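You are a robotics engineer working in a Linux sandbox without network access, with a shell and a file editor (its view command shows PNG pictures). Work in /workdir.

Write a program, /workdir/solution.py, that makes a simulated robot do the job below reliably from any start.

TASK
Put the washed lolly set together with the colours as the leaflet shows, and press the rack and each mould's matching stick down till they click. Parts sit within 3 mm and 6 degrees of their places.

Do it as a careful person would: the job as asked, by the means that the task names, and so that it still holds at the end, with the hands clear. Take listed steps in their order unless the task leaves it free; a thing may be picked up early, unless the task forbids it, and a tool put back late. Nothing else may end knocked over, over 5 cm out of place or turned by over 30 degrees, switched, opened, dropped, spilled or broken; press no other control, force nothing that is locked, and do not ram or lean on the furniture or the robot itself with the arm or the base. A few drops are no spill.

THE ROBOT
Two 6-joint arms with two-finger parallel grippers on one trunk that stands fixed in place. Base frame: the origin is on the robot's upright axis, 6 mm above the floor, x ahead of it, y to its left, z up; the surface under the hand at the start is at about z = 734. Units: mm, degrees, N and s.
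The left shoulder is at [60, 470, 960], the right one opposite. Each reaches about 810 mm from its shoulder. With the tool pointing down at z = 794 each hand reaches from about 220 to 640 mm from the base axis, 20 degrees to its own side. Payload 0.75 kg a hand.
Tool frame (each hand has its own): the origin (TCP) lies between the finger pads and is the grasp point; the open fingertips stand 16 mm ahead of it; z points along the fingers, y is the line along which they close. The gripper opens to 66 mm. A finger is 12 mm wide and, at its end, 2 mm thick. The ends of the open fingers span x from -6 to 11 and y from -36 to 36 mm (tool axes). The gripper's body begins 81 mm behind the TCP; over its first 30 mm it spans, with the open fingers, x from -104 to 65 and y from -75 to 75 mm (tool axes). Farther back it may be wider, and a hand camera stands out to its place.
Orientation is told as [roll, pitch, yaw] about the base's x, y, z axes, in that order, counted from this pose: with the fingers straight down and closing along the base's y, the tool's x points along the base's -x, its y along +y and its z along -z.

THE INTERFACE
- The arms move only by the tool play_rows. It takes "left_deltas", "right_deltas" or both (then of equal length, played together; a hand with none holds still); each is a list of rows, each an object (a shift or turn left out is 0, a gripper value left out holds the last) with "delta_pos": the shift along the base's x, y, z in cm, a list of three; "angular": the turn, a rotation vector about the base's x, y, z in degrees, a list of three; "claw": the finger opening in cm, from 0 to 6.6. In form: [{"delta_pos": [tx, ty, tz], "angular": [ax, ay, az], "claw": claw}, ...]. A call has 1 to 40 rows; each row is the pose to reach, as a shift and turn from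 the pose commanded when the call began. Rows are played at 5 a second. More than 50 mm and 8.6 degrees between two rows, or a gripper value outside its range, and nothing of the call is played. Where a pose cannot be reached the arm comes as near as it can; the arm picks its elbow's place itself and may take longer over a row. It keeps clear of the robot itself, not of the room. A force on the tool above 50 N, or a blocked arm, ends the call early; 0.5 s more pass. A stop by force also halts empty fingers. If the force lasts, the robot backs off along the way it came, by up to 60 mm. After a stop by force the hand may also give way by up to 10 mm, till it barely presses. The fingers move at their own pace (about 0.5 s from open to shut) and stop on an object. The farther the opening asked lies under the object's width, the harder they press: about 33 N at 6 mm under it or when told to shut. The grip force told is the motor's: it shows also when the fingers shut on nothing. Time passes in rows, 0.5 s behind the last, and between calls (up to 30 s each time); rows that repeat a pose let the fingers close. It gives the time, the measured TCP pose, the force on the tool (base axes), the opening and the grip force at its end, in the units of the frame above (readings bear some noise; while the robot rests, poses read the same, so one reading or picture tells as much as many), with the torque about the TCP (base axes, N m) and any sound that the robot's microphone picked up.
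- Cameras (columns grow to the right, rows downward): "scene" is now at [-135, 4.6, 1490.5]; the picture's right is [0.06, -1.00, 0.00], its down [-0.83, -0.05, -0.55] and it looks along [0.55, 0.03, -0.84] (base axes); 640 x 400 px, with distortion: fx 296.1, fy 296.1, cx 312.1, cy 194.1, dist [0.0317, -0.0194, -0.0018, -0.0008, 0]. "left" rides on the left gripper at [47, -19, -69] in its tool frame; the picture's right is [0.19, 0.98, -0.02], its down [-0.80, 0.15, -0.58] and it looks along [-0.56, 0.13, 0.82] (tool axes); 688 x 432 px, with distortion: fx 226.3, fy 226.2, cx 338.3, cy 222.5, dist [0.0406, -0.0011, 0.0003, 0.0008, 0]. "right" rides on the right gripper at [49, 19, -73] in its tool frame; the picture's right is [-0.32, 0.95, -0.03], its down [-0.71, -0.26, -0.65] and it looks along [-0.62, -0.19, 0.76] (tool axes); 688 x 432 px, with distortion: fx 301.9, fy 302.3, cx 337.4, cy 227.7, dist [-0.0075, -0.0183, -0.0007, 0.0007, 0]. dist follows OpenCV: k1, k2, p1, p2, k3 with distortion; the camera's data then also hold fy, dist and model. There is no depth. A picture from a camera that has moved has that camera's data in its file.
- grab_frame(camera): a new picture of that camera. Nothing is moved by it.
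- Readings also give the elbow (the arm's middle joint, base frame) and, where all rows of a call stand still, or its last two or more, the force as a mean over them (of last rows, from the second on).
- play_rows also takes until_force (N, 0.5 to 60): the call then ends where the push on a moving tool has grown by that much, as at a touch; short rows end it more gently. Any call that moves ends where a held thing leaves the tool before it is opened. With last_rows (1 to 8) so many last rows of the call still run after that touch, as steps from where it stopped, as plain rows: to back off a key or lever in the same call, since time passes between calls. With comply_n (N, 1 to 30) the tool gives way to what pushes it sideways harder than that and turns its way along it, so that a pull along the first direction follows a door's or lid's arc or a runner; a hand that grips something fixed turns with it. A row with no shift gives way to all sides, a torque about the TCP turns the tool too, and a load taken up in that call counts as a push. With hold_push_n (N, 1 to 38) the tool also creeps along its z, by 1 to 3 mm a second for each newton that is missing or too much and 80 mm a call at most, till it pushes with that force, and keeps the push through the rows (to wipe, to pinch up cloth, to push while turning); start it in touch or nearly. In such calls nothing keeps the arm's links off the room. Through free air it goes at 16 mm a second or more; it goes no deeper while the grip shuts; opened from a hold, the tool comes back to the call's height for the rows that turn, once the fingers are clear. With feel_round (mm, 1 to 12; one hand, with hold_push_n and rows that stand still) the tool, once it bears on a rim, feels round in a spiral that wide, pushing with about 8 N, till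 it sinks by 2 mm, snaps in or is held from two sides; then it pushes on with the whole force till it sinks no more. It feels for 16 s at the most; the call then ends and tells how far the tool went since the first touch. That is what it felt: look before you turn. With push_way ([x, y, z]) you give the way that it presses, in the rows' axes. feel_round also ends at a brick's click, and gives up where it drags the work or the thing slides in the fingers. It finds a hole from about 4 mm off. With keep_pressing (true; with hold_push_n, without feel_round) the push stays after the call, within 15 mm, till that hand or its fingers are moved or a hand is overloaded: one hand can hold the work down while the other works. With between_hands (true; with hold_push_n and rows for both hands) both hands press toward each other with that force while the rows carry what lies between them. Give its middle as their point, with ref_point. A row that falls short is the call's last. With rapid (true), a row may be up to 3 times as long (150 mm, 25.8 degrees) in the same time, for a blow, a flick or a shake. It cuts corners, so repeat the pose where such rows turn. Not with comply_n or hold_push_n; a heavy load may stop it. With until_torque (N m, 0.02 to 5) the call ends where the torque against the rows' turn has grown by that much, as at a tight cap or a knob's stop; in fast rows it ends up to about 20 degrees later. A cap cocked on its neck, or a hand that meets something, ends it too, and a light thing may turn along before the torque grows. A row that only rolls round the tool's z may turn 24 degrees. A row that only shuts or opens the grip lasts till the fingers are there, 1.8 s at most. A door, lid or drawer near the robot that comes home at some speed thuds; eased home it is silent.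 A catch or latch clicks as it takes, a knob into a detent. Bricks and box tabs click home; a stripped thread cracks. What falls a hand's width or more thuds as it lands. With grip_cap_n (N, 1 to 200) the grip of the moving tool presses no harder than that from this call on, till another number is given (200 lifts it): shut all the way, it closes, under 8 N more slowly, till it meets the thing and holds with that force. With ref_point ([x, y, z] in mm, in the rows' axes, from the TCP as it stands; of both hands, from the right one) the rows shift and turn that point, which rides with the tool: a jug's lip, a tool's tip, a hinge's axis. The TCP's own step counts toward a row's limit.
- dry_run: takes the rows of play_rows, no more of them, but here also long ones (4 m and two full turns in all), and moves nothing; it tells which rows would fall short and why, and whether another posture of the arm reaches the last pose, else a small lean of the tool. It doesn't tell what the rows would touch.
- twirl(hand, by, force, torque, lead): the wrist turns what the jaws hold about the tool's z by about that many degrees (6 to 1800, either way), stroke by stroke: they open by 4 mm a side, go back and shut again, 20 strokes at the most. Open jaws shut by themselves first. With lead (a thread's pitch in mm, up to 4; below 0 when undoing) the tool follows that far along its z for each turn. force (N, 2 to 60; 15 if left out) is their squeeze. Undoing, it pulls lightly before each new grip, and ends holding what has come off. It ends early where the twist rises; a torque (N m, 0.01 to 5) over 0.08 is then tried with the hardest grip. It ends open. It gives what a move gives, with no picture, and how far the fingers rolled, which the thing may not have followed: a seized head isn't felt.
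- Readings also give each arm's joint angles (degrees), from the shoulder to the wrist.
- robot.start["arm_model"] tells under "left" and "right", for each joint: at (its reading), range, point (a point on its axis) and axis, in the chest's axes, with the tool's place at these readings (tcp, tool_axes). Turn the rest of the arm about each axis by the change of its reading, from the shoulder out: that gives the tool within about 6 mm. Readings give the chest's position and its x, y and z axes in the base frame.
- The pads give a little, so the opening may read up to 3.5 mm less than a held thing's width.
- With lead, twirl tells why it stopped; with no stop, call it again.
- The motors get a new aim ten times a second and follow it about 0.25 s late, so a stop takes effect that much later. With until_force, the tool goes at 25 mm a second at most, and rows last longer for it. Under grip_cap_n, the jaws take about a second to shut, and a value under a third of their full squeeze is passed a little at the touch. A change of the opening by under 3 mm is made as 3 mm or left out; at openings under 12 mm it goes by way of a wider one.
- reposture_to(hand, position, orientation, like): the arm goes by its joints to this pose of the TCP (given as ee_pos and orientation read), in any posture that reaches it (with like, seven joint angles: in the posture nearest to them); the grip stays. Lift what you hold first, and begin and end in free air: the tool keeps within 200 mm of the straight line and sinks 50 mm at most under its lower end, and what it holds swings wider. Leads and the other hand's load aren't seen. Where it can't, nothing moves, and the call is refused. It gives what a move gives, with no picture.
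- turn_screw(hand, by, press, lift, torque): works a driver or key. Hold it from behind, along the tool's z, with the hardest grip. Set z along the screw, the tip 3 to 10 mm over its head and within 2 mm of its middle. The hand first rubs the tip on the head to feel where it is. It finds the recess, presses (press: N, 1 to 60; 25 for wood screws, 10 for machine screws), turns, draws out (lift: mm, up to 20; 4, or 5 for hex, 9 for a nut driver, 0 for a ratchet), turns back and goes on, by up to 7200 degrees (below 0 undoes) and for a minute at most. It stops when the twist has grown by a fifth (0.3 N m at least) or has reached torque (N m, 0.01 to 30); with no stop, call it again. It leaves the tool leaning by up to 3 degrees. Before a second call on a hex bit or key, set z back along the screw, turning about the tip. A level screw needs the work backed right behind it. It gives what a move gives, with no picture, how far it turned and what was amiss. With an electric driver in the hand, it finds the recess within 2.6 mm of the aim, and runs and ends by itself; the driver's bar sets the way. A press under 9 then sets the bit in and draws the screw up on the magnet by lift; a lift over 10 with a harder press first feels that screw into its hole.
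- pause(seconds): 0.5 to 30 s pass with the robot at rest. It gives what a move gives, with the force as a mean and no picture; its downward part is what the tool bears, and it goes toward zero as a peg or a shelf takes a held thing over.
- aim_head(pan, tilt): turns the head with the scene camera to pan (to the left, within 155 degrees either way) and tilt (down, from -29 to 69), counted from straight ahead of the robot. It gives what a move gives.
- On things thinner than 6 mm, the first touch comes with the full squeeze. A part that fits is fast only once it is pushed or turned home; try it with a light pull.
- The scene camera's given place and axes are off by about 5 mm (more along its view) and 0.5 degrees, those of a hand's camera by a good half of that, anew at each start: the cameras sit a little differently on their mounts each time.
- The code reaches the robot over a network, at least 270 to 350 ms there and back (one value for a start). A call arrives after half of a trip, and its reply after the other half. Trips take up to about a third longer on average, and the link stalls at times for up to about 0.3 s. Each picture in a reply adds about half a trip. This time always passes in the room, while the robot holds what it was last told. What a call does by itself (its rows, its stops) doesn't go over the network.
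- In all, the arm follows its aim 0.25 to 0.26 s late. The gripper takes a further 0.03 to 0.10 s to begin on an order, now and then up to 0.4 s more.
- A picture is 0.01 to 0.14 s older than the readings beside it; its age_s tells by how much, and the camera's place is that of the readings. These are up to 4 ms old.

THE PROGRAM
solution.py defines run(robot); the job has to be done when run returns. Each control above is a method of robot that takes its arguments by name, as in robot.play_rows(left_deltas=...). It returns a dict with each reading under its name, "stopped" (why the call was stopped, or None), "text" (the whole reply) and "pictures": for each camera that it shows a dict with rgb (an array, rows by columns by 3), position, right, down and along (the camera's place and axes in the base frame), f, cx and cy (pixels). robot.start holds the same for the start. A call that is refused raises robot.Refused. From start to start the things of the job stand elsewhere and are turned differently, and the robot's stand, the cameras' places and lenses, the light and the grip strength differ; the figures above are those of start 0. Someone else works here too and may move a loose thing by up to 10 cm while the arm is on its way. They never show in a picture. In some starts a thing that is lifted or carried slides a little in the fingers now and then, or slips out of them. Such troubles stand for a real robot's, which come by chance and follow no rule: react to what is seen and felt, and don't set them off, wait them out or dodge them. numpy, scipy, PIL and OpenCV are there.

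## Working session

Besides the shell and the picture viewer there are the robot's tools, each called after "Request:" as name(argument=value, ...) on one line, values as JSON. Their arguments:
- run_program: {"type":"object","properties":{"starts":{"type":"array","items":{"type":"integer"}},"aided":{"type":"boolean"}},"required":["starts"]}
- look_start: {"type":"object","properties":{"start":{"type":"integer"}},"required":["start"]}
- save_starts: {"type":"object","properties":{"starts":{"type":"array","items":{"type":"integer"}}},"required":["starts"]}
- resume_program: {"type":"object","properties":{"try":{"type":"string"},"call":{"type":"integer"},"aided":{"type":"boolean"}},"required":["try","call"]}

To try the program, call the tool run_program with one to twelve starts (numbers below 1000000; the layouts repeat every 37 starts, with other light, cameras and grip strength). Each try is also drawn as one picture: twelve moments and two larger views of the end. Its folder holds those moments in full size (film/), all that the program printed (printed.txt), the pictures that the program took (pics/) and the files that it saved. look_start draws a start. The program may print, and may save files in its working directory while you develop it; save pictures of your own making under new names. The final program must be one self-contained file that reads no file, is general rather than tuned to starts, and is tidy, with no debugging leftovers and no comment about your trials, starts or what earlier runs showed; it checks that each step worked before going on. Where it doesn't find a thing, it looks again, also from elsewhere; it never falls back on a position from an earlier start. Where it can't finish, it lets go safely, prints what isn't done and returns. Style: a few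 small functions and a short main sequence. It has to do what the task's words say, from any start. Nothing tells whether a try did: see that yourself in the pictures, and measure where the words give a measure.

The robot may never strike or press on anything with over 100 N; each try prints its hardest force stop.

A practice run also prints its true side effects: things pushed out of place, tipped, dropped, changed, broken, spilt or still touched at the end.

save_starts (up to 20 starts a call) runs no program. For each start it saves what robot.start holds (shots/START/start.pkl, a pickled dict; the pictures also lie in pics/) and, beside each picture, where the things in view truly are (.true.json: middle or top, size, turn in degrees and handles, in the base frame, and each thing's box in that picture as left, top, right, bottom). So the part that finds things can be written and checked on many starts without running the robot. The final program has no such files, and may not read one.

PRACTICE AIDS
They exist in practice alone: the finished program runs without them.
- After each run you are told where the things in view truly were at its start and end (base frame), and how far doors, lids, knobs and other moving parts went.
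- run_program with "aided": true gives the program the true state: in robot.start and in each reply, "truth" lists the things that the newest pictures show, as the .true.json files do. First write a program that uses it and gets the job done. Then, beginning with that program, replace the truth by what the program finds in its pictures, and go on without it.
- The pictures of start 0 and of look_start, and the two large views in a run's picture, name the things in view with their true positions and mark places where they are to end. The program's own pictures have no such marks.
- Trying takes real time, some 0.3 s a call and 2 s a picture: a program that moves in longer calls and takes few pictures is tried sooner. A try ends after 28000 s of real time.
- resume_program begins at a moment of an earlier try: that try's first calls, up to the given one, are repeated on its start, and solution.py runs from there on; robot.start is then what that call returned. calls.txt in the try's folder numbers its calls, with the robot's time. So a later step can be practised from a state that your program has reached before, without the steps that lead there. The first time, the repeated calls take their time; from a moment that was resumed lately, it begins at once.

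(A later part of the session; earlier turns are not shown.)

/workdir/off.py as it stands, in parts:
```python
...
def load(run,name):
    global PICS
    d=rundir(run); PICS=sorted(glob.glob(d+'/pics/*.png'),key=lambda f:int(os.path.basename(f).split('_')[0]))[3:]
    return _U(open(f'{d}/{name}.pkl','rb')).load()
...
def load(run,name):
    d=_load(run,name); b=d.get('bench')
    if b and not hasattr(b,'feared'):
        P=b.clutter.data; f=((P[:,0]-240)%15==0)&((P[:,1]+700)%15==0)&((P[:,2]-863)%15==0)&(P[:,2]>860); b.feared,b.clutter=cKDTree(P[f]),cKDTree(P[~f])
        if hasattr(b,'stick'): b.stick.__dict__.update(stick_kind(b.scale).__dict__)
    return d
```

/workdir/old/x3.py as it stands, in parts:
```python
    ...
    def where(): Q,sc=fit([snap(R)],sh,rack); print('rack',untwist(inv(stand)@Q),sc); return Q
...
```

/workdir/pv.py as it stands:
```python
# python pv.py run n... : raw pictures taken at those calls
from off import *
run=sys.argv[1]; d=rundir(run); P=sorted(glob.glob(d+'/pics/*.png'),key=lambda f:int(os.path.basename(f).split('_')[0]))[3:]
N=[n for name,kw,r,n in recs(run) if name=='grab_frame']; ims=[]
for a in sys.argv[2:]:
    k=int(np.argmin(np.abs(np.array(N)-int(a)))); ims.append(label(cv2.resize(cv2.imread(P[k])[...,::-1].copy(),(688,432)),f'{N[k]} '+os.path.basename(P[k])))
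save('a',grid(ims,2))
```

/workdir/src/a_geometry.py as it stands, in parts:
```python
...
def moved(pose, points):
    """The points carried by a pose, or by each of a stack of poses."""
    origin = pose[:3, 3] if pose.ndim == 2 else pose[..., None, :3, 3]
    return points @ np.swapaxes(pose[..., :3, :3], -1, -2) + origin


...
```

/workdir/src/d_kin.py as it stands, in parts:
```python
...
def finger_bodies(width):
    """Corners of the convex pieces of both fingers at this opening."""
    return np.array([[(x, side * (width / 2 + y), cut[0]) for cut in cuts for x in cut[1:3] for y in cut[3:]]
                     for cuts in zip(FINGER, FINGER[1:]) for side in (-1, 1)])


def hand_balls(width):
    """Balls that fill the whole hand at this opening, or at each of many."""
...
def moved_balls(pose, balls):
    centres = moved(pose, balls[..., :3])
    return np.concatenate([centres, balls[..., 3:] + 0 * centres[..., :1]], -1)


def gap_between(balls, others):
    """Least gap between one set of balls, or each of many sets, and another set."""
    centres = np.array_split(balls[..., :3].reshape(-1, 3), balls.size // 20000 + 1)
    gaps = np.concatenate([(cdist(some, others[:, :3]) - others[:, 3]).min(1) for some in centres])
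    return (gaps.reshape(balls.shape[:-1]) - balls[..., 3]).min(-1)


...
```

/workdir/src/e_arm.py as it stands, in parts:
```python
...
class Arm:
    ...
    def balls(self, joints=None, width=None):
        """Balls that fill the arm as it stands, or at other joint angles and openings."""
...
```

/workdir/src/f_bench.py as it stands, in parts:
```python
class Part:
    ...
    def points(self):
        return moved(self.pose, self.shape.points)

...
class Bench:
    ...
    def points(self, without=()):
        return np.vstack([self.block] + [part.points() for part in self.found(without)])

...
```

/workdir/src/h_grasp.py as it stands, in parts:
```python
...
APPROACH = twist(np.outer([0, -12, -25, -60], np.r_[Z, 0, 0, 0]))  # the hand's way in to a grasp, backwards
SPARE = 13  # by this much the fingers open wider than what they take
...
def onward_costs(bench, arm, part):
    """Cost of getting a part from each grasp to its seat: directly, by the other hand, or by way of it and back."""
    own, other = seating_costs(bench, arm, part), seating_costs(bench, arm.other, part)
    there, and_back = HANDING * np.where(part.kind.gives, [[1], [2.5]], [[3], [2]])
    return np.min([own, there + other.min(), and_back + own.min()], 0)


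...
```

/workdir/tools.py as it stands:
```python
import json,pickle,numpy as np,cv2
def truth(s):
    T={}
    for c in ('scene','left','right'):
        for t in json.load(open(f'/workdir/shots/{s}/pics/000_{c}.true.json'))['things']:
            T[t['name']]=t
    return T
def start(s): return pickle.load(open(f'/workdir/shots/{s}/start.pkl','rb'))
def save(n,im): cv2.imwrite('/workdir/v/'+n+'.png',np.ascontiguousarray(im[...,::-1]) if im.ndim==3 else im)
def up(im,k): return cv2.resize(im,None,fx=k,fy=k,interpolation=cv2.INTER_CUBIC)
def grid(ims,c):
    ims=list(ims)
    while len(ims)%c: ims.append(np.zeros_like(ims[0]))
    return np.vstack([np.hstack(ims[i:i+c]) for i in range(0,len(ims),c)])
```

```bash
cd /workdir && cat src/i_build.py src/z_main.py dev.py; cat off.py ed.py lg.py cj.py
```

```text
# ---------------------------------------------------------------- putting the set together

WORKPLACE = shift(370, 0) @ turn(Z, -90)  # where both arms reach all six holes, with the back row away from the robot
PRESSES = range(4, 41, 4)


def watch(bench, arm, target, avoid):
    """Takes the free hand to where it sees a place from the side, clear of these balls."""
    joints, lines = viewpoints(bench, arm, target, 250)
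    costs = norm(lines - unit(np.array([.4, -arm.side, -.7])), axis=1) * 200 + norm(joints - arm.joints, axis=1)
    if not len(costs):
        raise Mishap(f"the {arm.name} hand finds no place to watch from")
    arm.claw = 66
    costs += 30 * (35 - gap_between(arm.balls(joints), avoid)).clip(0)
    travel(bench, arm, *arm.pose_for(joints[np.argsort(costs)[:4]]))


def line_up(bench, arm, height, within):
    """Measures the load and what it goes on with both cameras, and brings it to this height over its seat."""
    part, views = arm.load, [arm.look(), arm.other.look()]
    confirm(bench, part.base, [view.behind([part.points()]) for view in views])
    confirm(bench, part, views, FREE)
    goal = shift(z=height) @ nearest_turn(part.homes()[0], part.pose)
    arm.slide(goal @ inv(arm.hold), 6)
    arm.settle(goal, within, arm.hold)
    return shift(z=-height) @ goal


def bring_over_seat(bench, part):
    """Fetches a part, hands it over if need be, and holds it over its seat while the other hand watches."""
    locate(bench, part.base, part)
    if not bench.holder(part):
        pick_up(bench, part, onward_costs)
    for _ in range(4):
        arm = bench.holder(part)
        if arm.grasp is not None and (seating_costs(bench, arm, part) <= onward_costs(bench, arm, part) + 3)[arm.grasp]:
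            break
        hand_over(bench, arm, part)
    else:
        raise Mishap(f"neither hand can seat the {part.name}")
    poses = twist(np.outer((0, part.kind.rise), np.r_[Z, 0, 0, 0])) @ easiest(bench, arm, part.homes()) @ inv(arm.hold)
    travel(bench, arm, poses[1])
    watch(bench, arm.other, part.homes()[0, :3, 3] * (1, 1, 0) + (bench.table + 70 + 40 * bool(part.colour)) * Z,
          np.concatenate(arm.balls(arm.joints_for(poses))))
    return arm


def seat_rack(bench, rack):
    """Sets the rack onto the stand's pegs."""
    if rack.placed:
        return
    arm = bring_over_seat(bench, rack)
    line_up(bench, arm, 17, (1, 1, 2, 1, 1, .5))
    seat = line_up(bench, arm, 14, (.5, .5, 1.5, .7, .7, .25))
    for dx, dy in ((0, 0), *CORNERS):
        arm.slide(shift(2 * dx, 2 * dy, -2) @ seat @ inv(arm.hold), 3, touching=True)
        confirm(bench, rack, [arm.look(), arm.other.look()], FREE)
        print('  rack', untwist(inv(seat) @ rack.pose), arm.force)  # dev
        if norm(rack.points() - moved(seat, rack.shape.points), axis=1).max() < 6:
            let_go(arm)
            rack.placed, rack.pose = True, nearest_turn(seat, WORKPLACE)
            return confirm(bench, rack, [arm.look(), arm.other.look()], FREE)
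    raise Mishap("the rack doesn't go onto the pegs")


def press_home(bench, part):
    """Presses a part's middle down with shut fingers until it clicks."""
    locate(bench, part)
    poses = combined(shift(z=part.kind.crown), SIGHTS, shift(-PAD, 0, -FINGERTIP - 1))
    cost, arm, index = cheapest(bench, lambda arm: 20 * poses[:, 2, 2] + reach_costs(
        bench, arm, shift(z=2) @ part.pose @ poses, np.full(len(poses), -SPARE), 0 * Z))
    if cost == np.inf or norm(part.miss()[:3]) > 10:
        raise Mishap(f"the {part.name} can't be pressed as it lies")
    touch, clicks = poses[index], arm.clicks
    arm.claw = 40
    travel(bench, arm, part.pose @ touch @ APPROACH[-1])
    confirm(bench, part, [arm.look()])
    arm.claw, part.match = 0, 0
    arm.slide(shift(z=8) @ part.pose @ touch)
    arm.slide(part.pose @ touch, 4, touching=True)
    part.to_press = not (arm.clicks > clicks or arm.press(PRESSES))
    print('  press_home', part.name, not part.to_press)  # dev
    back_off(arm)
    if part.to_press:
        raise Mishap(f"the {part.name} hasn't clicked")


def lower_mould(bench, arm, mould):
    seat = line_up(bench, arm, 66 * bench.scale, (1.5, 1.5, 3, 2, 2, 2))
    arm.slide(shift(z=18) @ seat @ inv(arm.hold), 8)
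    arm.settle(shift(z=18) @ seat, (1.5, 1.5, 3, 2, 2, 2), arm.hold)
    arm.slide(shift(z=-3) @ seat @ inv(arm.hold), 5, touching=True)
    print('  down', untwist(inv(seat) @ mould.pose), arm.force)  # dev
    if apart(mould.pose, seat)[0] > 8:
        raise Mishap(f"the {mould.name} doesn't go into its hole")
    let_go(arm)


def push_stick(bench, arm, stick):
    seat, clicks = line_up(bench, arm, 62 * bench.scale, (2, 2, 3, 1.5, 1.5, 2)), arm.clicks
    arm.slide(shift(z=12) @ seat @ inv(arm.hold), 8)
    arm.settle(shift(z=11) @ seat, (.8, .8, 2, 1.5, 1.5, 1.5), arm.hold)
    arm.slide(shift(z=1) @ seat @ inv(arm.hold), 3, touching=True)
    print('  down', untwist(inv(seat) @ stick.pose), arm.force)  # dev
    stick.to_press = stick.to_press and not (arm.clicks > clicks or arm.press(PRESSES))
    print('  pressed', not stick.to_press, untwist(inv(seat) @ stick.pose), arm.force)  # dev
    let_go(arm)
    if stick.to_press:
        stick.match = 0
        press_home(bench, stick)


def in_place(bench, part):
    """Whether a mould or stick sits where it belongs, and has clicked if it has to."""
    locate(bench, part.base, part)
    miss = part.miss()
    near = norm(miss[:2]) < 3 and abs(miss[2]) < 3 and norm(miss[3:]) < 6
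    if norm(miss[:3]) < 20: print('SEATED', part.name, miss, REC.n, REC.t)  # dev
    part.placed = near and not part.to_press and not bench.holder(part)
    return part.placed


def put_in(bench, part):
    """Puts a mould or stick in its place, and measures that it sits there."""
    if in_place(bench, part):
        return
    arm = bring_over_seat(bench, part)
    (lower_mould if part.kind is bench.mould else push_stick)(bench, arm, part)
    part.match, views = 0, [arm.look(), arm.other.look()]
    confirm(bench, part.base, views)
    confirm(bench, part, views, FREE / (1, 1, 1, 12, 12, 4))
    if not in_place(bench, part):
        part.match = 0
        raise Mishap(f"the {part.name} doesn't sit right")


def skew(pose):
    """The least turn that sets a pose square to the robot."""
    return 45 - (untwist(pose)[5] + 45) % 90


def drag_paths(bench):
    """Ways over the table, as poses of the stand, to places about the workplace."""
    start, share = bench.stand.pose, np.linspace(0, 1, 13)
    places = lattice(range(350, 500, 20), range(-160, 161, 20), [start[2, 3]]).reshape(-1, 3)
    for place, angle, bend in itertools.product(places, (0, skew(start)), (1, 3)):
        path = start @ turn(Z, angle * share)
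        path[:, :2, 3] += np.c_[share, share ** bend] * (place - start[:3, 3])[:2]
        if bench.area(moved(path[-1], bench.stand.shape.core)).max() < 40:
            yield path


def path_cost(bench, path, loose, fixed):
    """How bad a way of the stand is for reaching its holes and for the things about; also the parts in that way."""
    def room(poses, points):
        return (np.abs(moved(inv(poses), points)[..., :2]) - bench.stand.shape.points.max(0)[:2]).max(-1)

    def swept(points):
        gaps = room(path, points)
        return np.sum(gaps.min(0) < np.minimum(gaps[0] - 2, 8))

    holes = moved(path[-1], np.insert(HOLES, 2, 0, 1) * bench.scale)
    stretch = [(norm((holes - shoulder(side))[:, :2], axis=1).max() - 590).clip(0) ** 2 / 900 for side in (1, -1)]
    crowding = {part: 7 if swept(points) else np.clip((40 - room(path[-1], points).min()) / 6, 0, 6)
                for part, points in loose.items()}
    cost = np.mean(stretch) + (skew(path[-1]) / 20) ** 2 + sum(crowding.values()) + swept(fixed) / 2
    return cost, [part for part in crowding if crowding[part] > 4]


def dragging_costs(bench, arm, path):
    """Cost of following the stand along a way, for each grasp of the rack."""
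    kind, along = bench.rack.kind, [bench.stand] + [part for part in bench.parts if part.placed]
    costs = reach_costs(bench, arm, combined(path, bench.rack.seat, kind.grasps), np.tile(kind.widths, len(path)), 0 * Z, along)
    return costs.reshape(len(path), -1).max(0) + picking_costs(bench, arm, bench.rack)


def plan_drag(bench):
    """The best way to bring the holes within both arms' reach, and the parts in that way; None if it isn't worth it."""
    def effort(path):
        return cheapest(bench, lambda arm: dragging_costs(bench, arm, path[::4]))[0] / 4

    loose = {part: moved(part.pose, part.shape.core) for part in bench.found([bench.stand]) if not part.placed}
    fixed, stay = np.vstack([bench.clutter.data, bench.block]), bench.stand.pose[None]
    fixed, least = fixed[fixed[:, 2] <= bench.table + 6], effort(stay)
    best, plan = path_cost(bench, stay, loose, fixed)[0] - 2.5 + least, None
    for cost, in_the_way, path in sorted(((*path_cost(bench, path, loose, fixed), path) for path in drag_paths(bench)),
                                         key=lambda option: option[0]):
        if cost + least < best and cost + effort(path) < best:
            best, plan = cost + effort(path), (path, in_the_way)
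    return plan


def draw_near(bench, rack):
    """Slides the stand by a tab of the rack to where both arms reach it."""
    locate(bench, rack)
    path, in_the_way = plan_drag(bench) or (None, [])
    if path is None:
        return
    print(' drag', path[0, :2, 3], path[-1, :2, 3], round(skew(path[0])), round(skew(path[-1])), [part.name for part in in_the_way])  # dev
    for part in in_the_way:
        attempt(bench, set_aside, part)
    cost, arm, index = cheapest(bench, lambda arm: dragging_costs(bench, arm, path))
    if cost == np.inf:
        raise Mishap("the rack's tabs are out of reach")
    take(bench, arm, rack, index)
    try:
        arm.swing(arm.joints_for(shift(z=-1) @ path @ rack.seat @ inv(arm.hold)), .4, touching=True)
    finally:
        let_go(arm)
        bench.update(rack, rack.pose)
    rack.tried = []
    search(bench, rack)


def recover(bench):
    """After a mishap: notes what has slipped out, and brings the hands clear."""
    for arm in bench.arms:
        part, arm.load = arm.load, None
        arm.grip(0 if part else max(arm.claw, arm.width + SPARE * (arm.claw == 0)))
        if part and arm.width > 2.5:
            arm.load = part
        elif part:
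            part.match = 0
    for arm in sorted(bench.arms, key=lambda arm: bool(arm.load)):
        if route_gaps(bench, arm, arm.joints[None]).min() < 15:
            back_off(arm)


def attempt(bench, step, *parts, tries=4):
    """Tries a step until it works; if it doesn't, leaves the hands empty. Tells whether it worked."""
    print('STEP', step.__name__, *[part.name for part in parts], REC.n, REC.t); dump(f'at{REC.n}', bench=bench)  # dev
    for count in range(tries + 3):
        try:
            if count:
                recover(bench)
            if count < tries:
                step(bench, *parts)
            for part in [arm.load for arm in bench.arms if arm.load]:
                set_aside(bench, part)
            return count < tries
        except Mishap as mishap:
            print(mishap)
            print('  ^MISHAP', REC.n, REC.t); dump(f'mis{REC.n}', bench=bench)  # dev
    raise Mishap("the hands can't be brought clear")


# ---------------------------------------------------------------- the job


def look_at_everything(bench):
    """Finds the parts and what else stands there, and gives each part its seat as the leaflet shows."""
    rack, views = take_bearings(bench)
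    dump('look', bench=bench, views=views, scene=bench.overview(), rack=rack)  # dev
    understand(bench, rack, views)


def understand(bench, rack, views):
    scale, stand = bench.scale, Kind("stand", Shape(STAND, bench.scale, 4))
    pose, match = find_flat(views, stand.shape, bench.table)
    bench.stand, bench.rack = Part(stand, pose, None, match), Part(rack_kind(scale), rack)
    bench.rack.base, bench.rack.seat = bench.stand, shift(z=59.8 * scale)
    bench.mould, bench.stick, bench.block = mould_kind(scale), stick_kind(scale), find_block(bench, views)
    for view in views:
        view.free = view.behind(pieces(bench.screen())).free
    parts = find_parts(bench, views)
    bench.parts = [bench.stand, bench.rack, *parts.values()]
    print([(p.name, round(float(p.match), 2)) for p in bench.parts])  # dev
    bench.spread = bench.points()
    order = read_leaflet(bench, views)
    map_clutter(bench, views)
    bench.moulds, bench.sticks = ([parts[kind, name] for name in order] for kind in (bench.mould, bench.stick))
    for hole, mould, stick in zip(np.multiply(HOLES, scale), bench.moulds, bench.sticks):
        mould.base, mould.seat = bench.rack, shift(*hole, -51.7 * scale)
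        stick.base, stick.seat = bench.rack, shift(*hole, 18 * scale)


def mount_rack(bench):
    """Clears the stand and the rack, puts them together where both arms reach them, and clicks the rack home."""
    rack = bench.rack
    for part in bench.found([bench.stand, rack]):
        if any(area_of(base.points())(part.points()).min() < -edge for base, edge in ((bench.stand, 6), (rack, 2))):
            attempt(bench, set_aside, part)
    if not attempt(bench, seat_rack, rack, tries=8):
        raise Mishap("the rack is not on the stand")
    attempt(bench, draw_near, rack)
    rack.to_press = not any(arm.clicks for arm in bench.arms)
    if rack.to_press and not attempt(bench, press_home, rack):
        raise Mishap("the rack is not clicked home")


def awkwardness(bench, part):
    """How hard it is to fetch a part now; one that lies under another counts as hard."""
    if part.pose is None:
        return np.inf
    lifted = np.concatenate([part.points() + lift_of(part) * share for share in np.arange(.1, .8, .05)])
    covered = any(other.shape.holds(moved(inv(other.pose), lifted)).any() for other in bench.found([part]))
    return 30 * covered + cheapest(bench, lambda arm: picking_costs(bench, arm, part) + onward_costs(bench, arm, part))[0]


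def fill(bench, parts):
    """Seats the parts, the handiest and the back row first; those that fail get more turns when the rest are in."""
    for _ in range(3):
        waiting = [part for part in parts if not part.placed]
        while waiting:
            if len(waiting) % 3 == 0:
                attempt(bench, draw_near, bench.rack, tries=2)
            waiting.sort(key=lambda part: awkwardness(bench, part) + 8 * (part.seat[1, 3] < 0))
            attempt(bench, put_in, waiting.pop(0))


def run(robot):
    bench = Bench(robot)
    try:
        try:
            if not attempt(bench, look_at_everything, tries=3):
                raise Mishap("the set or its leaflet can't be made out")
            mount_rack(bench)
            fill(bench, bench.moulds)
            fill(bench, [stick for stick, mould in zip(bench.sticks, bench.moulds) if mould.placed])
        finally:
            attempt(bench, withdraw)
    except Mishap as mishap:
        print("Stopped:", mishap)
    missing = ", ".join(part.name for part in bench.parts[1:] if part.to_press or not part.placed)
    print(f"Not in place: {missing or 'all parts'}" if missing or not bench.parts else "The lolly set is put together.")

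# ---- development harness
import pickle as _pk, sys as _sys, time as _time, traceback as _tb, zlib as _zl
class Recorder:
    def __init__(s,robot):
        s._r=robot; s.start=robot.start; s.Refused=robot.Refused; s.f=open('rec.pkl','wb'); s.n=0; s.t=0; s.k=0; s.truth={}; s._put('start',{},robot.start)
    def _put(s,name,kw,r):
        if isinstance(r,dict):
            s.t=r.get('t',s.t)
            for t in r.get('truth',[]): s.truth[t['name']]=t
            r=dict(r); r['pictures']={c:{k:v for k,v in p.items() if k!='rgb'} for c,p in r['pictures'].items()}
        _pk.dump((name,kw,r,s.n),s.f); s.f.flush()
    def __getattr__(s,name):
        def call(**kw):
            s.n+=1; s.k+=name=='grab_frame'
            if s.t>MAXT: raise SystemError('too long')
            try: r=getattr(s._r,name)(**kw)
            except s.Refused as e:
                s._put(name,kw,str(e)); print('REFUSED',name,e); raise
            s._put(name,kw,r)
            if name not in('grab_frame','dry_run'):
                extra=[l for l in r['text'].split('\n') if not l.startswith(('left_','right_','chest','head','t:','stops so')) and 'joints allow' not in l]
                if extra or r['stopped']: print(f'   [{s.n} t{s.t}]',r['stopped'],extra)
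            return r
        return call
MAXT=2600
_vinit=View.__init__
def _vi(s,picture,balance=1):
    _vinit(s,picture,balance); s.k=REC.k; s.n=REC.n; s.meta={k:v for k,v in picture.items() if k!='rgb'}
View.__init__=_vi
View.__getstate__=lambda s:{**s.__dict__,'image':None,'tints':{},'free':cv2.imencode('.png',s.free)[1].tobytes()}
def _vc(s):
    v=View.__new__(View); v.__dict__.update(s.__dict__); return v
View.__copy__=_vc
Shape.__getstate__=lambda s:s.args
_sinit=Shape.__init__
def _si(s,lofts,scale=1.0,seen_above=-np.inf):
    _sinit(s,lofts,scale,seen_above); s.args=(([n for n in('RACK','STAND','MOULD','STICK') if globals()[n] is lofts]+[0])[0],scale,seen_above)
Shape.__init__=_si
class _P(_pk.Pickler):
    def persistent_id(s,o):
        if isinstance(o,Recorder): return ('robot',)
        if isinstance(o,type) and o.__name__ in ('View','Arm','Bench','Part','Shape','Loft','Kind'): return ('class',o.__name__)
        if isinstance(o,cKDTree): return ('tree',_zl.compress(np.int16(o.data.round()).tobytes()))
def dump(name,**kw):
    with open(name+'.pkl','wb') as f: _P(f).dump(kw)
_run=run
def run(robot):
    global REC
    np.set_printoptions(precision=1,suppress=True,linewidth=200)
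    out=_sys.stdout; _sys.stdout=open('log.txt','w',buffering=1); t=_time.time(); c=_time.process_time()
    REC=Recorder(robot)
    try: _run(REC)
    except Exception: _tb.print_exc(file=_sys.stdout); print('CRASH',_tb.format_exc()[-100:],file=out)
    finally: _sys.stdout.close(); _sys.stdout=out
    L=open('log.txt').read()
    print('MB',__import__('resource').getrusage(0).ru_maxrss//1024,'real %.0f cpu %.0f mishaps %d'%(_time.time()-t,_time.process_time()-c,L.count('^MISHAP')), L[-150:].split('\n')[-2])
import pickle,sys,glob,os,time
from tools import *
for f in sorted(glob.glob('/workdir/src/*.py')): exec(compile(open(f).read(),f,'exec'))
np.set_printoptions(precision=2,suppress=True,linewidth=220)
def rgb(v): return np.uint8(v.image.clip(0,255))
def draw(v,sh,P,size=300,pad=16):
    pts,_,_,out=sh.outline(moved(inv(P),v.pose[:3,3])); u=v.pixels(moved(P,pts)); ok=(u>0).all(1)&(u<v.free.shape[::-1]).all(1)
    if ok.sum()<2: return np.zeros((size,size,3),'u1')
    c=(u[ok].max(0)+u[ok].min(0))/2; k=size/(np.ptp(u[ok],axis=0).max()+pad)
    A=np.array([[k,0,size/2-k*c[0]],[0,k,size/2-k*c[1]]]); im=cv2.warpAffine(rgb(v),A,(size,size),flags=cv2.INTER_CUBIC)
    for p,o,b in zip(u*k+A[:,2],out,v.shows(moved(P,pts))): cv2.circle(im,tuple(np.round(p*8).clip(-1e5,1e5).astype(int)),6,(128,128,128) if not b else (0,255,255) if o else (255,0,255),-1,cv2.LINE_AA,3)
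    return im
def label(im,t): cv2.putText(im,t,(2,14),0,.45,(255,255,255),1,cv2.LINE_AA); return im
def _vs(s,d):
    f=PICS[d['k']-1]; View.__init__(s,{**d['meta'],'rgb':cv2.imread(f)[...,::-1].copy()}); im=s.image
    s.__dict__.update(d); s.image=im; s.file=f; s.free=cv2.imdecode(np.frombuffer(d['free'],'u1'),-1)
def _vc(s):
    v=View.__new__(View); v.__dict__.update(s.__dict__); return v
View.__setstate__=_vs; View.__copy__=_vc
_SH={}
def _ss(s,a):
    if a not in _SH: _SH[a]=Shape(globals()[a[0]],*a[1:])
    s.__dict__.update(_SH[a].__dict__); s.args=a
Shape.__setstate__=_ss
import zlib
class _U(pickle.Unpickler):
    def persistent_load(s,p):
        if p[0]=='robot': return None
        if p[0]=='class': return globals()[p[1]]
        return cKDTree(np.frombuffer(zlib.decompress(p[1]),'i2').reshape(-1,3))
def rundir(run): return glob.glob('/workdir/runs/'+run.replace('_start','_').replace('_','_start'))[0]
def load(run,name):
    global PICS
    d=rundir(run); PICS=sorted(glob.glob(d+'/pics/*.png'),key=lambda f:int(os.path.basename(f).split('_')[0]))[3:]
    return _U(open(f'{d}/{name}.pkl','rb')).load()
def recs(run):
    f=open(rundir(run)+'/rec.pkl','rb')
    while 1:
        try: yield pickle.load(f)
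        except EOFError: break
_load=load
def load(run,name):
    d=_load(run,name); b=d.get('bench')
    if b and not hasattr(b,'feared'):
        P=b.clutter.data; f=((P[:,0]-240)%15==0)&((P[:,1]+700)%15==0)&((P[:,2]-863)%15==0)&(P[:,2]>860); b.feared,b.clutter=cKDTree(P[f]),cKDTree(P[~f])
        if hasattr(b,'stick'): b.stick.__dict__.update(stick_kind(b.scale).__dict__)
    return d
def rep(f,a,b,n=1):
    p='/workdir/src/'+f+'.py' if '.' not in f else f; s=open(p).read(); assert s.count(a)>=1,(f,a); assert n==0 or s.count(a)==n,(f,a,s.count(a)); open(p,'w').write(s.replace(a,b))
def cut(f,a,b,new):
    p='/workdir/src/'+f+'.py' if '.' not in f else f; s=open(p).read(); i=s.index(a); j=s.index(b,i+1) if b else len(s); open(p,'w').write(s[:i]+new+s[j:])
# python lg.py run [pattern] : prints steps with mishaps (or matching the pattern)
import sys,glob,re
for d in sorted(glob.glob('runs/'+sys.argv[1].replace('_','_start')),key=lambda d:int(d.split('start')[1])):
    L=open(d+'/log.txt').read(); S=L.split('STEP '); print('==',d[5:])
    for s in S:
        if (re.search(sys.argv[2],s.split('\n')[0]) if len(sys.argv)>2 else ('MISHAP' in s or 'Traceback' in s)):
            for l in s.strip().split('\n'):
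                if 'MISHAP' in l or "['stops so" in l: continue
                l=re.sub(r'-0\.(?=[ \]])','0',l); l=re.sub(r'(\d)\.(?=[ \]])',r'\1',l); l=re.sub(r' +',' ',l).replace('[ ','[').replace(' ]',']')
                if 'stopped in row' in l and l.startswith(' ['): continue
                print(l[:130])
# python cj.py run from to : calls with aim and read joints
from off import *
run,a,b=sys.argv[1],int(sys.argv[2]),int(sys.argv[3]); aim={}
def rd(r,n):
    P=shift(*r[n+'_ee_pos']); P[:3,:3]=Rotation.from_euler('xyz',r[n+'_orientation'],True).as_matrix()*(-1,1,-1); return P
for name,kw,r,n in recs(run):
    if name=='start':
        for h,s in (('left',1),('right',-1)): aim[h]=tool_pose(s,joint_angles(s,rd(r,h))-(0,1.05,.3,0,0,0))
    if name=='play_rows' and isinstance(r,dict):
        h='left' if 'left_deltas' in kw else 'right'; s=1 if h=='left' else -1; row=kw[h+'_deltas'][-1]
        P=aim[h].copy(); P[:3,3]+=np.array(row['delta_pos'])*10; P[:3,:3]=Rotation.from_rotvec(row['angular'],degrees=True).as_matrix()@P[:3,:3]; aim[h]=P
        if a<=n<=b:
            q=joint_angles(s,rd(r,h)); ex=[l[:150] for l in r['text'].split('\n') if not l.startswith(('left_','right_','chest','head','t:','stops so')) and 'joints allow' not in l]
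            with np.printoptions(precision=1): print(n,h[0],len(kw[h+'_deltas']),'p',rd(r,h)[:3,3].round().astype(int),'q',q,'trail',q-joint_angles(s,P),'F',np.round(r[h+'_contact_force']).astype(int),r[h+'_gripper_width'],*ex)
        if r['stopped'] or 'out of reach' in r['text']: aim[h]=tool_pose(s,joint_angles(s,rd(r,h))-(0,1.05,.3,0,0,0))
```

```bash
cd /workdir && cp -r src old/src_v4 && grep -h "heard" runs/0{1,2}*/log.txt | sed 's/.*heard/heard/' | cut -c1-80 | sed 's/[0-9.]\+/N/g' | sort | uniq -c | sort -rn | head -20; grep -n "pop" runs/02*/log.txt | cut -c1-170; python lg.py 029_35 | head -60
```

```text
    173 heard: snap']
      3 heard: snap', 'stops so far: N, the hardest at N N']
      1 heard: thud']
      1 heard: thud', 'stopped in row N (left hand): the held thing left the tool; the 
      1 heard: pop']
runs/022_start0/log.txt:70:    attempt(bench, step, waiting.pop(0), 4)
runs/025_start1/log.txt:217:    attempt(bench, put_in, waiting.pop(0))
runs/029_start13/log.txt:158:   [461 t1104.2] None ['heard: pop']
== 029_start35
put_in orange mould 192 422.7
 pick orange mould left 14.7 6 [0.3 -0.1 -0.9 599 163.1 823.8]
 see orange mould 1 0.98 [-0.3 0.1 0 0 0 0.4] 194
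 see orange mould 1 0.98 [0 0 0 0 0 0.2] 196
 shut left orange mould 33.8 36.5 0 [0.8 -0.4 1 -0.2 -0.2 0.2] 201 446.0
the left arm stopped: stopped in row 12 (left hand): the held thing left the tool; the commanded pose is now the measured one
 LAG left [2.8 0 11.7] 6 [0.2 -1.1 -4.7] 207
 search orange mould [490.8 66.8 773.2] 3 0.91 [0.8 -0.6 0.1 521.2 60.7 762] 213
 pick orange mould left 30.4 30 [0.3 -0.2 -0.9 548.3 38.1 773.8]
 see orange mould 1 0.87 [0 -1.5 -0.4 -1.3 0 0.1] 215
 see orange mould 1 0.74 [0 1.4 -0.1 1.1 0 -0.1] 217
 shut left orange mould 27.4 28.2 0 [-0.6 0.4 -0.2 0 0 0.4] 219 498.5
 meet 12.2 7 [0.2 -1 0.1]
 see orange mould 2 0.87 [-0.9 0 0.6 0 1.4 0.2] 224
 see orange mould 3 0.89 [0.8 0.3 0.2 0.2 -0.7 0.4] 226
 shut right orange mould 33.8 36.5 0 [-0.3 -0.1 0.5 0.2 -0.4 -0.1] 228 517.9
 see rack 2 0.95 [-0.2 -0.2 0 0 0 0.2] 235
 see orange mould 2 0.88 [-0.8 -0.3 0.7 -0.2 0 -0.2] 235
 down [0.6 0.2 0 0.2 0 0.1] [0.6 1.4 6.6]
 see rack 2 0.96 [-0.1 0.2 0 0 0 0.1] 242
 see orange mould 2 0.92 [0.8 -0.3 -0.3 0 -0.1 0.2] 242
SEATED orange mould [1 -0.2 -0.3 0.2 -0.1 0.3] 242 552.0
put_in purple mould 242 552.0
 pick purple mould left 11.3 8 [0 0 -1 442.9 235 823.6]
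 see purple mould 1 0.89 [0.2 0.2 0 0 0 -0.5] 244
 see purple mould 1 0.77 [-0.2 -0.1 0 0 0 0.1] 246
 shut left purple mould 33.8 36.5 0 [0.8 -1.1 -0.3 0.1 0.3 0.5] 248 569.7
the left arm stopped: stopped in row 6 (left hand): the held thing left the tool; the commanded pose is now the measured one
 search purple mould [442 232.8 773.2] 3 0.9 [0.2 -0.3 0.9 445.1 226.5 748] 258
 pick purple mould left 18.4 364 [-0.1 0.2 -1 461.6 199.3 821.5]
 see purple mould 1 0.97 [0.2 0.2 -0.1 0 -0.1 -0.3] 260
 see purple mould 1 0.95 [-0.2 0.1 -0.1 0 0.1 0.1] 262
 shut left purple mould 47.9 50.2 0 [-0.6 0.1 -0.6 -0.1 0.1 -0.1] 264 606.7
 LAG right [-4.7 1.8 -25.2] 23 [8.6 0.5 1.8] 266
the right arm is held up
 see rack 2 0.95 [0.2 -0.1 0 0 0 -0.1] 273
 see purple mould 2 0.75 [-0.1 -0.1 -0.6 -0.1 0.1 0.2] 273
 down [-0.5 -0.7 -0.4 -0.1 -0.2 -0.1] [0.8 0.8 10.3]
 see rack 2 0.93 [0.2 -0.2 0 0 0 0.1] 280
 see purple mould 2 1.0 [-0.7 0.3 0.5 0 0 0] 280
SEATED purple mould [-1 -0.6 0 -0.1 -0.2 -0.2] 280 640.5
put_in orange stick 395 902.1
 pick orange stick right 23.0 1720 [0 0.3 -1 573.4 -279.2 770]
 LAG right [9 1.1 7.2] 18 [-11.4 -1.7 1.5] 396
 see orange stick 1 0.98 [-0.1 0 0.6 0 0.5 0] 397
 see orange stick 1 0.81 [0.1 0 -0.2 0 0 0] 400
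 shut right orange stick 7.2 8.2 0 [0.1 0.6 -0.9 0.2 -0.1 -0.2] 403 922.2
the right arm stopped: stopped in row 6 (right hand): the held thing left the tool; the commanded pose is now the measured one
 LAG right [3.5 0.4 8.8] 6 [0.7 0.5 -5.1] 407
 search orange stick [562 -250.9 773.2] 3 0.92 [-0.3 0.9 -0.4 567 -254.6 760.1] 413
 pick orange stick right 22.8 575 [0.2 -0.1 -1 573.8 -283.7 780.5]
 see orange stick 1 0.88 [0.3 0.1 0.2 0 -0.2 0.1] 416
 see orange stick 1 0.99 [0 0.1 0.3 0 0 0] 421
 shut right orange stick 7.2 8.2 0 [-0.3 0.6 -1.4 0.1 -0.2 -0.1] 431 976.0
 meet 9.3 10 [0 1 0.1]
 LAG left [-4.2 -1.1 -17.6] 28 [6.7 -3.1 -4.9] 435
 see orange stick 2 0.93 [0.2 0.8 -0.1 -1.1 0.2 -3] 436
 see orange stick 3 0.91 [0.1 -0.2 0 0 0 0.7] 439
 shut left orange stick 11.5 12.9 0 [-0.5 0.6 -0.4 0.2 0.6 -0.1] 443 1000.0
```

```bash
cd /workdir && python lg.py 029_34 | head -70; python cj.py 029_34 324 345
```

```text
== 029_start34
put_in orange mould 311 676.5
 pick orange mould left 32.2 390 [0.9 0.1 -0.5 588.5 148.2 768.4]
 see orange mould 1 0.99 [-0.2 0.8 0 0 0 -0.1] 314
 see orange mould 1 0.96 [0.2 -0.4 0 0 0 -1.2] 317
 shut left orange mould 34.9 37.3 0 [-0.6 0.2 -0.5 0.1 -0.2 0.1] 319 698.2
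 meet 21.8 4 [0 0 1]
 see orange mould 2 0.91 [0 -0.7 -0.2 0.2 0.5 1.2] 324
 see orange mould 3 0.91 [0.1 -0.2 0.1 -0.2 -0.1 -0.2] 326
the right arm is held up
 LAG right [-11.9 9 -14.6] 6 [8.7 8.8 -0.8] 335
the right arm is held up
 LAG right [-5.8 4 -6.4] 5 [-0.7 -0.5 -5.2] 338
 meet 20.1 4 [0 0 1]
 see orange mould 2 0.9 [0 0.6 0 0.3 0 0.4] 342
 see orange mould 3 0.91 [-0.1 -0.3 0.1 -0.2 0 -0.2] 344
something is in the right hand's way
 LAG left [-0.2 1.5 -16.6] 6 [0.5 -0.6 -13.2] 356
 meet 20.0 4 [0 0 1]
 LAG left [0.7 -3.2 17.2] 13 [0.3 -1.5 -6] 357
 see orange mould 2 0.91 [0.4 0 -0.3 0.2 0 0.1] 360
 see orange mould 3 0.91 [0 -0.2 0.1 -0.2 0 -0.3] 362
 LAG right [4.5 -4 6.9] 3 [-3.6 -9.2 3.5] 363
the right arm is held up
 LAG right [-10.3 6.4 -13.9] 6 [9.8 9.7 1] 368
 LAG left [-1.6 1.1 -28.2] 6 [0.4 -2.5 -16.5] 369
the left arm is held up
 LAG left [5 0.7 15] 28 [6.1 -4.2 -2.6] 373
325 r 5 p [407 -19 979] q [ 42.9  26.6  76.1  34.9  55.5 -64.4] trail [-0.1  0.1  1.4 -0.1 -0.2 -0.3] F [-8 -8 -1] 45.1
327 r 4 p [410  -6 964] q [ 43.9  29.2  74.9  35.1  52.9 -64.4] trail [-0.5 -0.3  1.2 -0.3 -0.4 -0.4] F [-5 -8  2] 44.8
328 r 2 p [409  -6 962] q [ 43.9  29.4  74.8  35.2  53.4 -63.9] trail [-0.8 -0.4  0.1 -0.3 -0.4 -0. ] F [ 3 -3  8] 44.5
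329 r 2 p [408  -6 961] q [ 44.1  29.4  74.9  34.9  53.3 -63.8] trail [-1.  -0.7  0.1 -0.3 -0.5  0.4] F [ 2 -8 10] 44.2
330 r 2 p [408  -5 961] q [ 44.1  29.5  74.9  35.   53.3 -63.9] trail [-1.2 -0.8  0.  -0.2 -0.5  0.3] F [ 1 -8 10] 44.2
331 r 2 p [408  -5 960] q [ 44.1  29.5  74.9  35.   53.4 -63.8] trail [-1.4 -0.9 -0.  -0.2 -0.4  0.5] F [  0 -10  12] 44.2
332 r 2 p [408  -5 960] q [ 44.1  29.6  74.8  35.1  53.4 -63.9] trail [-1.6 -1.  -0.1 -0.1 -0.4  0.5] F [ 4 -8 15] 44.2
333 l 2 p [402   6 923] q [ 69.8  37.9  77.9 -65.4  62.2 103.8] trail [ 0.4  3.1  0.4  1.9  0.2 -0.8] F [ -3   2 -12] 34.9
334 r 2 p [408  -5 960] q [ 44.1  29.6  74.8  35.1  53.4 -63.9] trail [-1.6 -1.  -0.1 -0.1 -0.4  0.5] F [ 4 -7 14] 44.2
335 r 7 p [397 -35 992] q [ 42.2  23.8  77.7  34.3  59.  -64.6] trail [ 0.3  2.4  0.5 -0.2 -0.6 -0.2] F [ 9  9 -1] 45.1
336 l 2 p [406   6 929] q [ 69.6  37.7  77.7 -66.8  62.2 104.4] trail [ 0.3  3.   0.3  0.5  0.3 -0.2] F [ 0 -1 -4] 34.9
337 r 2 p [397 -35 992] q [ 42.2  23.7  77.7  34.3  59.  -64.6] trail [ 0.3  2.4  0.5 -0.2 -0.6 -0.2] F [9 9 0] 45.1
338 r 6 p [ 395  -68 1032] q [ 39.2  18.2  78.2  33.3  65.7 -64.4] trail [ 0.4  2.   1.7 -0.4 -0.8 -0.1] F [-1  0 -5] 45.1
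339 l 3 p [407   8 925] q [ 69.4  37.5  79.  -67.8  61.2 104.7] trail [ 0.2  3.1 -0.4  0.8  0.4 -0.4] F [  4 -14  -3] 34.9
341 r 4 p [ 406  -43 1002] q [ 40.9  21.9  79.2  34.9  57.2 -64.4] trail [ 0.   0.2  0.4 -0.6  0.   0.1] F [-1 -1  2] 45.1
343 r 5 p [406 -21 977] q [ 42.8  25.9  78.   36.   53.8 -64.7] trail [-0.1  0.   1.5 -0.3 -0.2  0.1] F [-8 -8 -1] 45.1
345 r 4 p [410  -5 962] q [ 43.9  29.   75.8  35.7  51.7 -64.3] trail [-0.6 -0.1  0.8 -0.3  0.1  0.1] F [-6 -8  3] 44.8
```

```bash
cd /workdir && python pv.py 029_34 322 324 326 340 344 358 && python cj.py 029_35 201 208 && python cj.py 029_35 249 252 && python cj.py 029_35 262 268;  python cj.py 029_35 190 191; python cj.py 029_35 222 223; python cj.py 029_35 236 240
```

```text
201 l 2 p [603 165 827] q [30.6 49.9 58.3 -5.  51.5 13.3] trail [ 0.   0.8  0.2  0.2  0.4 -0.2] F [-12   6   1] 33.8
202 l 6 p [603 165 889] q [30.6 45.9 53.9 -4.6 59.7 12.8] trail [ 0.1  3.2  0.6 -0.2 -0.   0.6] F [ 0  0 -5] 33.8
203 r 21 p [ 313 -464 1061] q [ -0.5 -21.  111.2   2.5  88.5  -0.1] trail [ 0.3  1.4  0.2 -0.1 -0.3  0. ] F [8 1 2] 65.9
204 l 22 p [493  68 956] q [ 40.5  35.3  60.2   8.1  64.1 -30.6] trail [-7.8 -0.9 -3.3 -9.9 -4.3 32.9] F [ 2 -2  2] 0.0 heard: thud stopped in row 12 (left hand): the held thing left the tool; the commanded pose is now the measured one
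205 l 2 p [493  68 956] q [ 40.4  35.3  60.2   8.1  64.1 -30.6] trail [-0.   1.1  0.3  0.   0.  -0. ] F [ 3 -2  2] 0.0
206 r 2 p [ 313 -464 1061] q [ -0.5 -21.  111.2   2.5  88.5  -0.1] trail [ 0.3  1.4  0.2 -0.1 -0.3  0. ] F [-1  1 -2] 65.9
207 l 7 p [ 485   86 1024] q [ 39.5  29.2  58.    7.9  70.8 -30.3] trail [ 0.1  2.7  0.4  0.  -0.1  0.2] F [ 0 -1 -5] 0.0
208 l 13 p [506 137 868] q [ 25.   49.   56.3  34.9  80.2 -50.5] trail [ 0.2 -0.3  1.2 -0.3 -0.9  0.4] F [-8  2  1] 65.9
249 l 6 p [449 234 888] q [31.3 24.1 89.9 -0.1 64.8 42.7] trail [ 0.2  2.4 -0.3 -0.8  0.6  0.9] F [-3  2 -1] 0.0 stopped in row 6 (left hand): the held thing left the tool; the commanded pose is now the measured one
250 l 2 p [449 234 888] q [31.3 24.1 89.9 -0.1 64.8 42.7] trail [-0.   1.1  0.3 -0.  -0.  -0. ] F [-3  2 -1] 0.0
251 r 2 p [390   7 893] q [ 53.2  43.3  56.    6.7  70.8 -23.5] trail [ 0.2  4.3 -0.9 -0.6  0.9 -0.1] F [-2 -2 -1] 43.9
252 l 7 p [451 232 955] q [31.4 19.5 83.5 -0.2 74.4 42.7] trail [-0.   2.4  0.8 -0.1 -0.3  0.2] F [ 2  0 -5] 0.0
263 l 4 p [464 200 821] q [ 35.6  42.8  71.2  -4.5  76.4 -24.9] trail [ 0.2  0.5 -0.1 -0.3  0.3 -0.2] F [ 1 -2  3] 63.0
264 l 2 p [464 200 821] q [ 35.4  42.8  71.3  -4.3  76.4 -25. ] trail [ 0.1  0.5 -0.  -0.   0.3 -0.3] F [ 2 -2  7] 47.9
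265 l 6 p [477 182 878] q [ 36.1  43.2  59.2  -3.8  87.8 -25.1] trail [-0.3  0.1  1.2 -0.1 -0.5 -0.1] F [-10   8  -2] 47.9
266 r 24 p [ 309 -463 1038] q [ -1.3 -20.3 115.    3.5  85.8  -0.9] trail [-0.6  3.4  2.7  0.9 -2.2 -1.4] F [9 0 2] 43.9
267 l 2 p [477 182 878] q [ 36.2  43.2  59.2  -3.8  87.8 -25.2] trail [-0.3  0.1  1.2 -0.1 -0.5 -0.2] F [-11   8  -2] 47.9
268 r 2 p [ 309 -463 1038] q [ -1.3 -20.3 115.1   3.5  85.8  -0.9] trail [-0.6  3.4  2.8  0.9 -2.2 -1.4] F [ 8 -1  2] 43.9
190 l 6 p [408  74 892] q [ 48.6  37.8  65.6   0.4  75.5 122.5] trail [-0.1  2.7  0.9  0.  -0.5 -0.1] F [ 0  0 -5] 43.9
223 r 26 p [450 -95 964] q [23.5 33.1 89.6 83.6 71.6 59.1] trail [-0.3  1.3 -0.2 -0.2  0.6 -0.9] F [-8 -4  2] 50.0
236 r 5 p [393  17 908] q [ 53.6  45.5  49.1   6.3  75.4 -23. ] trail [ 0.1  1.5 -1.7 -0.7  1.3  0.3] F [1 2 3] 33.8
237 r 8 p [393  17 854] q [ 53.5  47.8  55.1   7.1  67.1 -24.2] trail [ 0.1  1.7 -1.8 -0.6  1.3 -0.2] F [1 0 4] 33.8
238 r 5 p [393  18 838] q [ 53.5  49.1  56.1   7.2  64.9 -24.2] trail [-0.2  1.6 -2.3 -0.4  1.9 -0.5] F [1 1 7] 33.8
239 r 2 p [393  17 835] q [ 53.5  49.1  56.6   7.   64.3 -23.8] trail [-0.1  1.6 -1.8 -0.7  1.3 -0.1] F [ 4  4 11] 43.9
240 r 7 p [390   7 893] q [ 53.2  43.2  56.2   6.7  70.7 -23.5] trail [ 0.2  4.2 -0.8 -0.6  0.9 -0.1] F [ 0  1 -6] 43.9
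```

View /workdir/v/a.png

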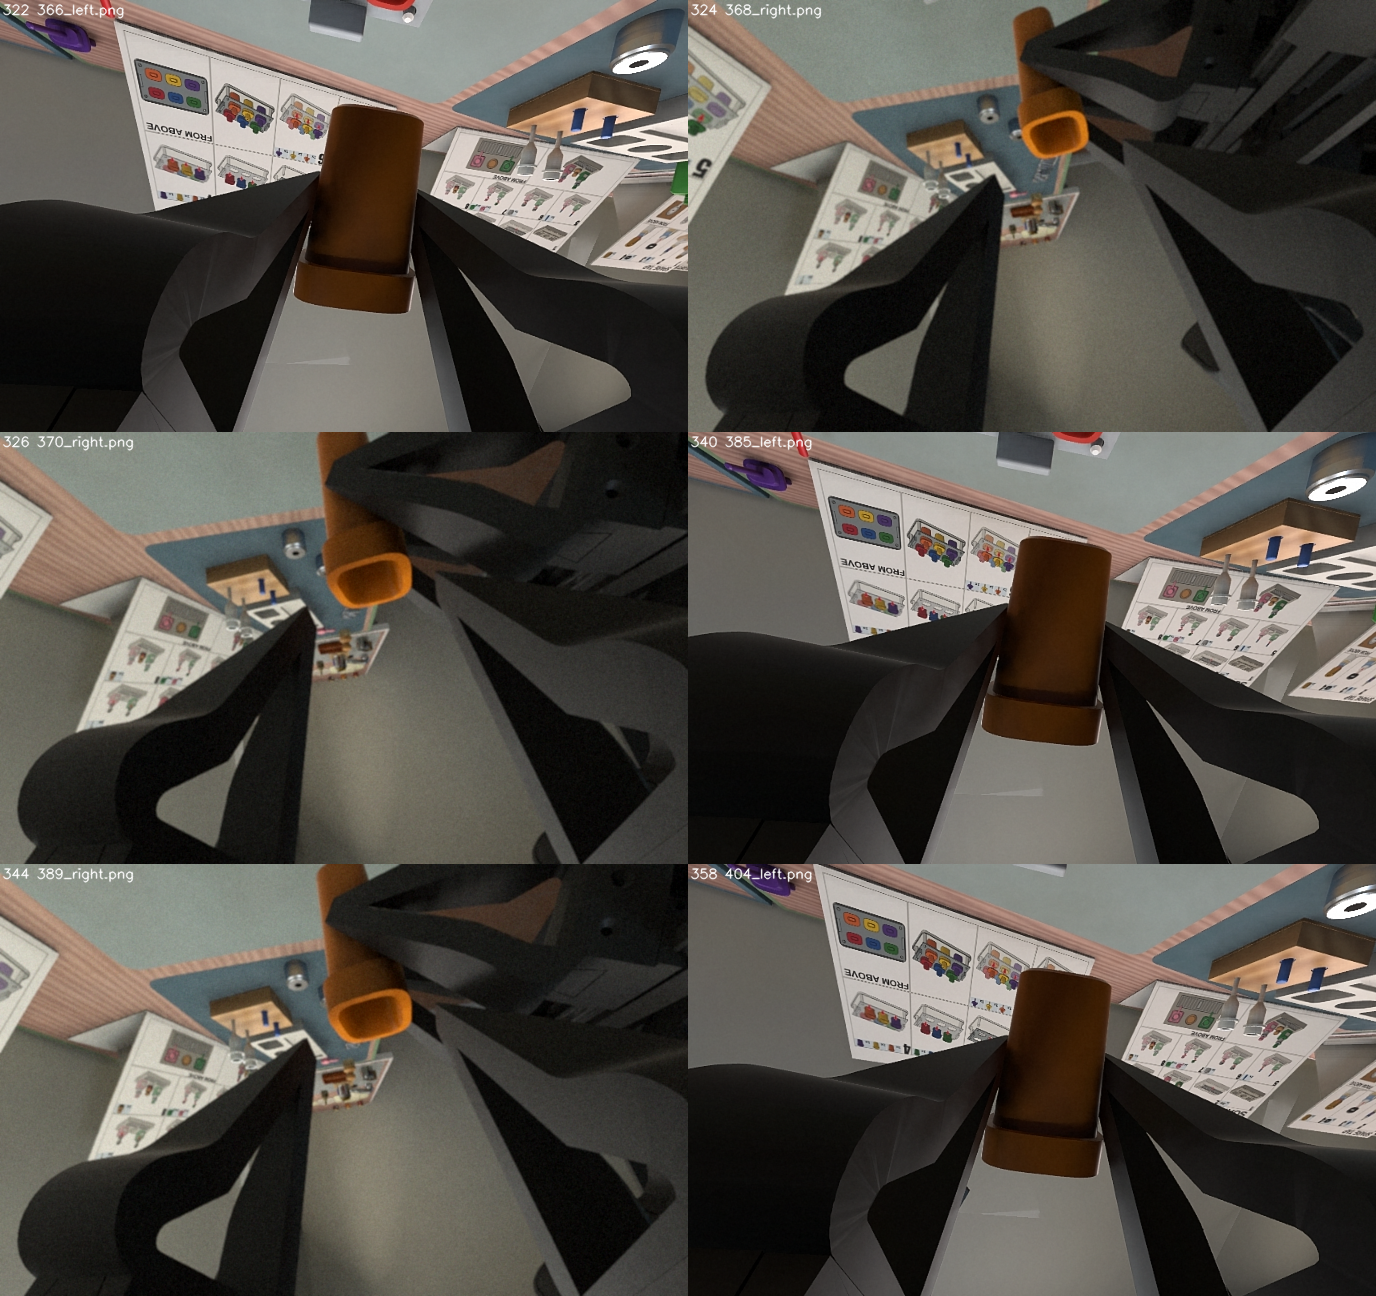

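```bash
cd /workdir && ls runs/029_start34/mis*.pkl && cat > t27.py <<'E'
from off import *
b=load('029_34','mis332')['bench']; L,R=b.arms
A,B=L.balls(),R.balls(); d=cdist(A[:,:3],B[:,:3])-A[:,3:]-B[:,3]
for k in np.argsort(d.ravel())[:4]:
    i,j=np.unravel_index(k,d.shape); print(d[i,j],moved(inv(L.pose),A[i,:3]),A[i,3],moved(inv(R.pose),B[j,:3]),B[j,3])
# exact finger bodies
def dense(bodies):
    w=np.random.default_rng(0).dirichlet(np.ones(8)*.15,3000); return np.vstack([w@x for x in bodies])
a,c=moved(L.pose,dense(finger_bodies(L.width))),moved(R.pose,dense(finger_bodies(R.width)))
dd,ii=cKDTree(a).query(c); k=dd.argmin(); print(dd.min(),moved(inv(L.pose),a[ii[k]]),moved(inv(R.pose),c[k]))
part=L.load; kind=part.kind
hand = moved_balls(inv(L.hold), hand_balls(L.width + SPARE))
room = gap_between(moved_balls(kind.grasps @ APPROACH[:, None], hand_balls(kind.widths + SPARE)), hand).min(0)
on=onward_costs(b,R,part)+kind.costs/2
print(inv(L.hold))
for i in np.argsort(on+np.where(room>5,30/np.maximum(room,5),np.inf))[:10]: print(i,round(on[i],1),round(room[i],1),kind.grasps[i][:3,2],kind.grasps[i][:3,0])
print(moved(inv(R.pose),part.points()).min(0),moved(inv(R.pose),part.points()).max(0))
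E
OMP_NUM_THREADS=1 python t27.py
```

```text
runs/029_start34/mis332.pkl
runs/029_start34/mis335.pkl
runs/029_start34/mis352.pkl
runs/029_start34/mis365.pkl
runs/029_start34/mis369.pkl
6.3027132637289895 [ -6.   -31.45 -52.  ] 11.0 [  8.83  31.96 -23.  ] 7.574999999999999
6.935644433838038 [ -4.25 -28.82 -37.  ] 8.625 [  8.04  29.67 -12.  ] 5.855263157894737
8.368447934979844 [ -6.   -31.45 -52.  ] 11.0 [  8.04  29.67 -12.  ] 5.855263157894737
8.459317173646209 [ -4.25 -28.82 -37.  ] 8.625 [ 7.63 27.71 -3.  ] 4.375
2.829087715931014 [-13.08 -20.37 -38.62] [12.91 33.5  -7.67]
[[ 0.01  1.   -0.01 -0.19]
 [ 0.5  -0.02 -0.86  6.3 ]
 [-0.86  0.01 -0.5  36.57]
 [ 0.    0.    0.    1.  ]]
4 12.9 6.5 [ 0.64  0.   -0.77] [-0.77  0.   -0.64]
242 12.9 5.6 [-0.64  0.   -0.77] [ 0.77 -0.   -0.64]
368 19.5 10.1 [ 0.    0.5  -0.87] [0.   0.87 0.5 ]
226 17.6 5.0 [-0.48  0.13 -0.87] [ 0.84 -0.22 -0.5 ]
38 20.8 6.5 [ 0.62  0.17 -0.77] [-0.74 -0.2  -0.64]
225 20.3 5.7 [-0.62  0.17 -0.77] [ 0.74 -0.2  -0.64]
284 20.8 5.8 [ 0.62  0.17 -0.77] [0.74 0.2  0.64]
123 23.4 10.7 [ 0.    0.64 -0.77] [-0.   -0.77 -0.64]
25 27.1 19.3 [-0.  0.  1.] [1. 0. 0.]
263 27.1 19.2 [ 0. -0.  1.] [-1.  0.  0.]
[-16.65 -14.19  -5.09] [54.08 17.55 68.95]
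```

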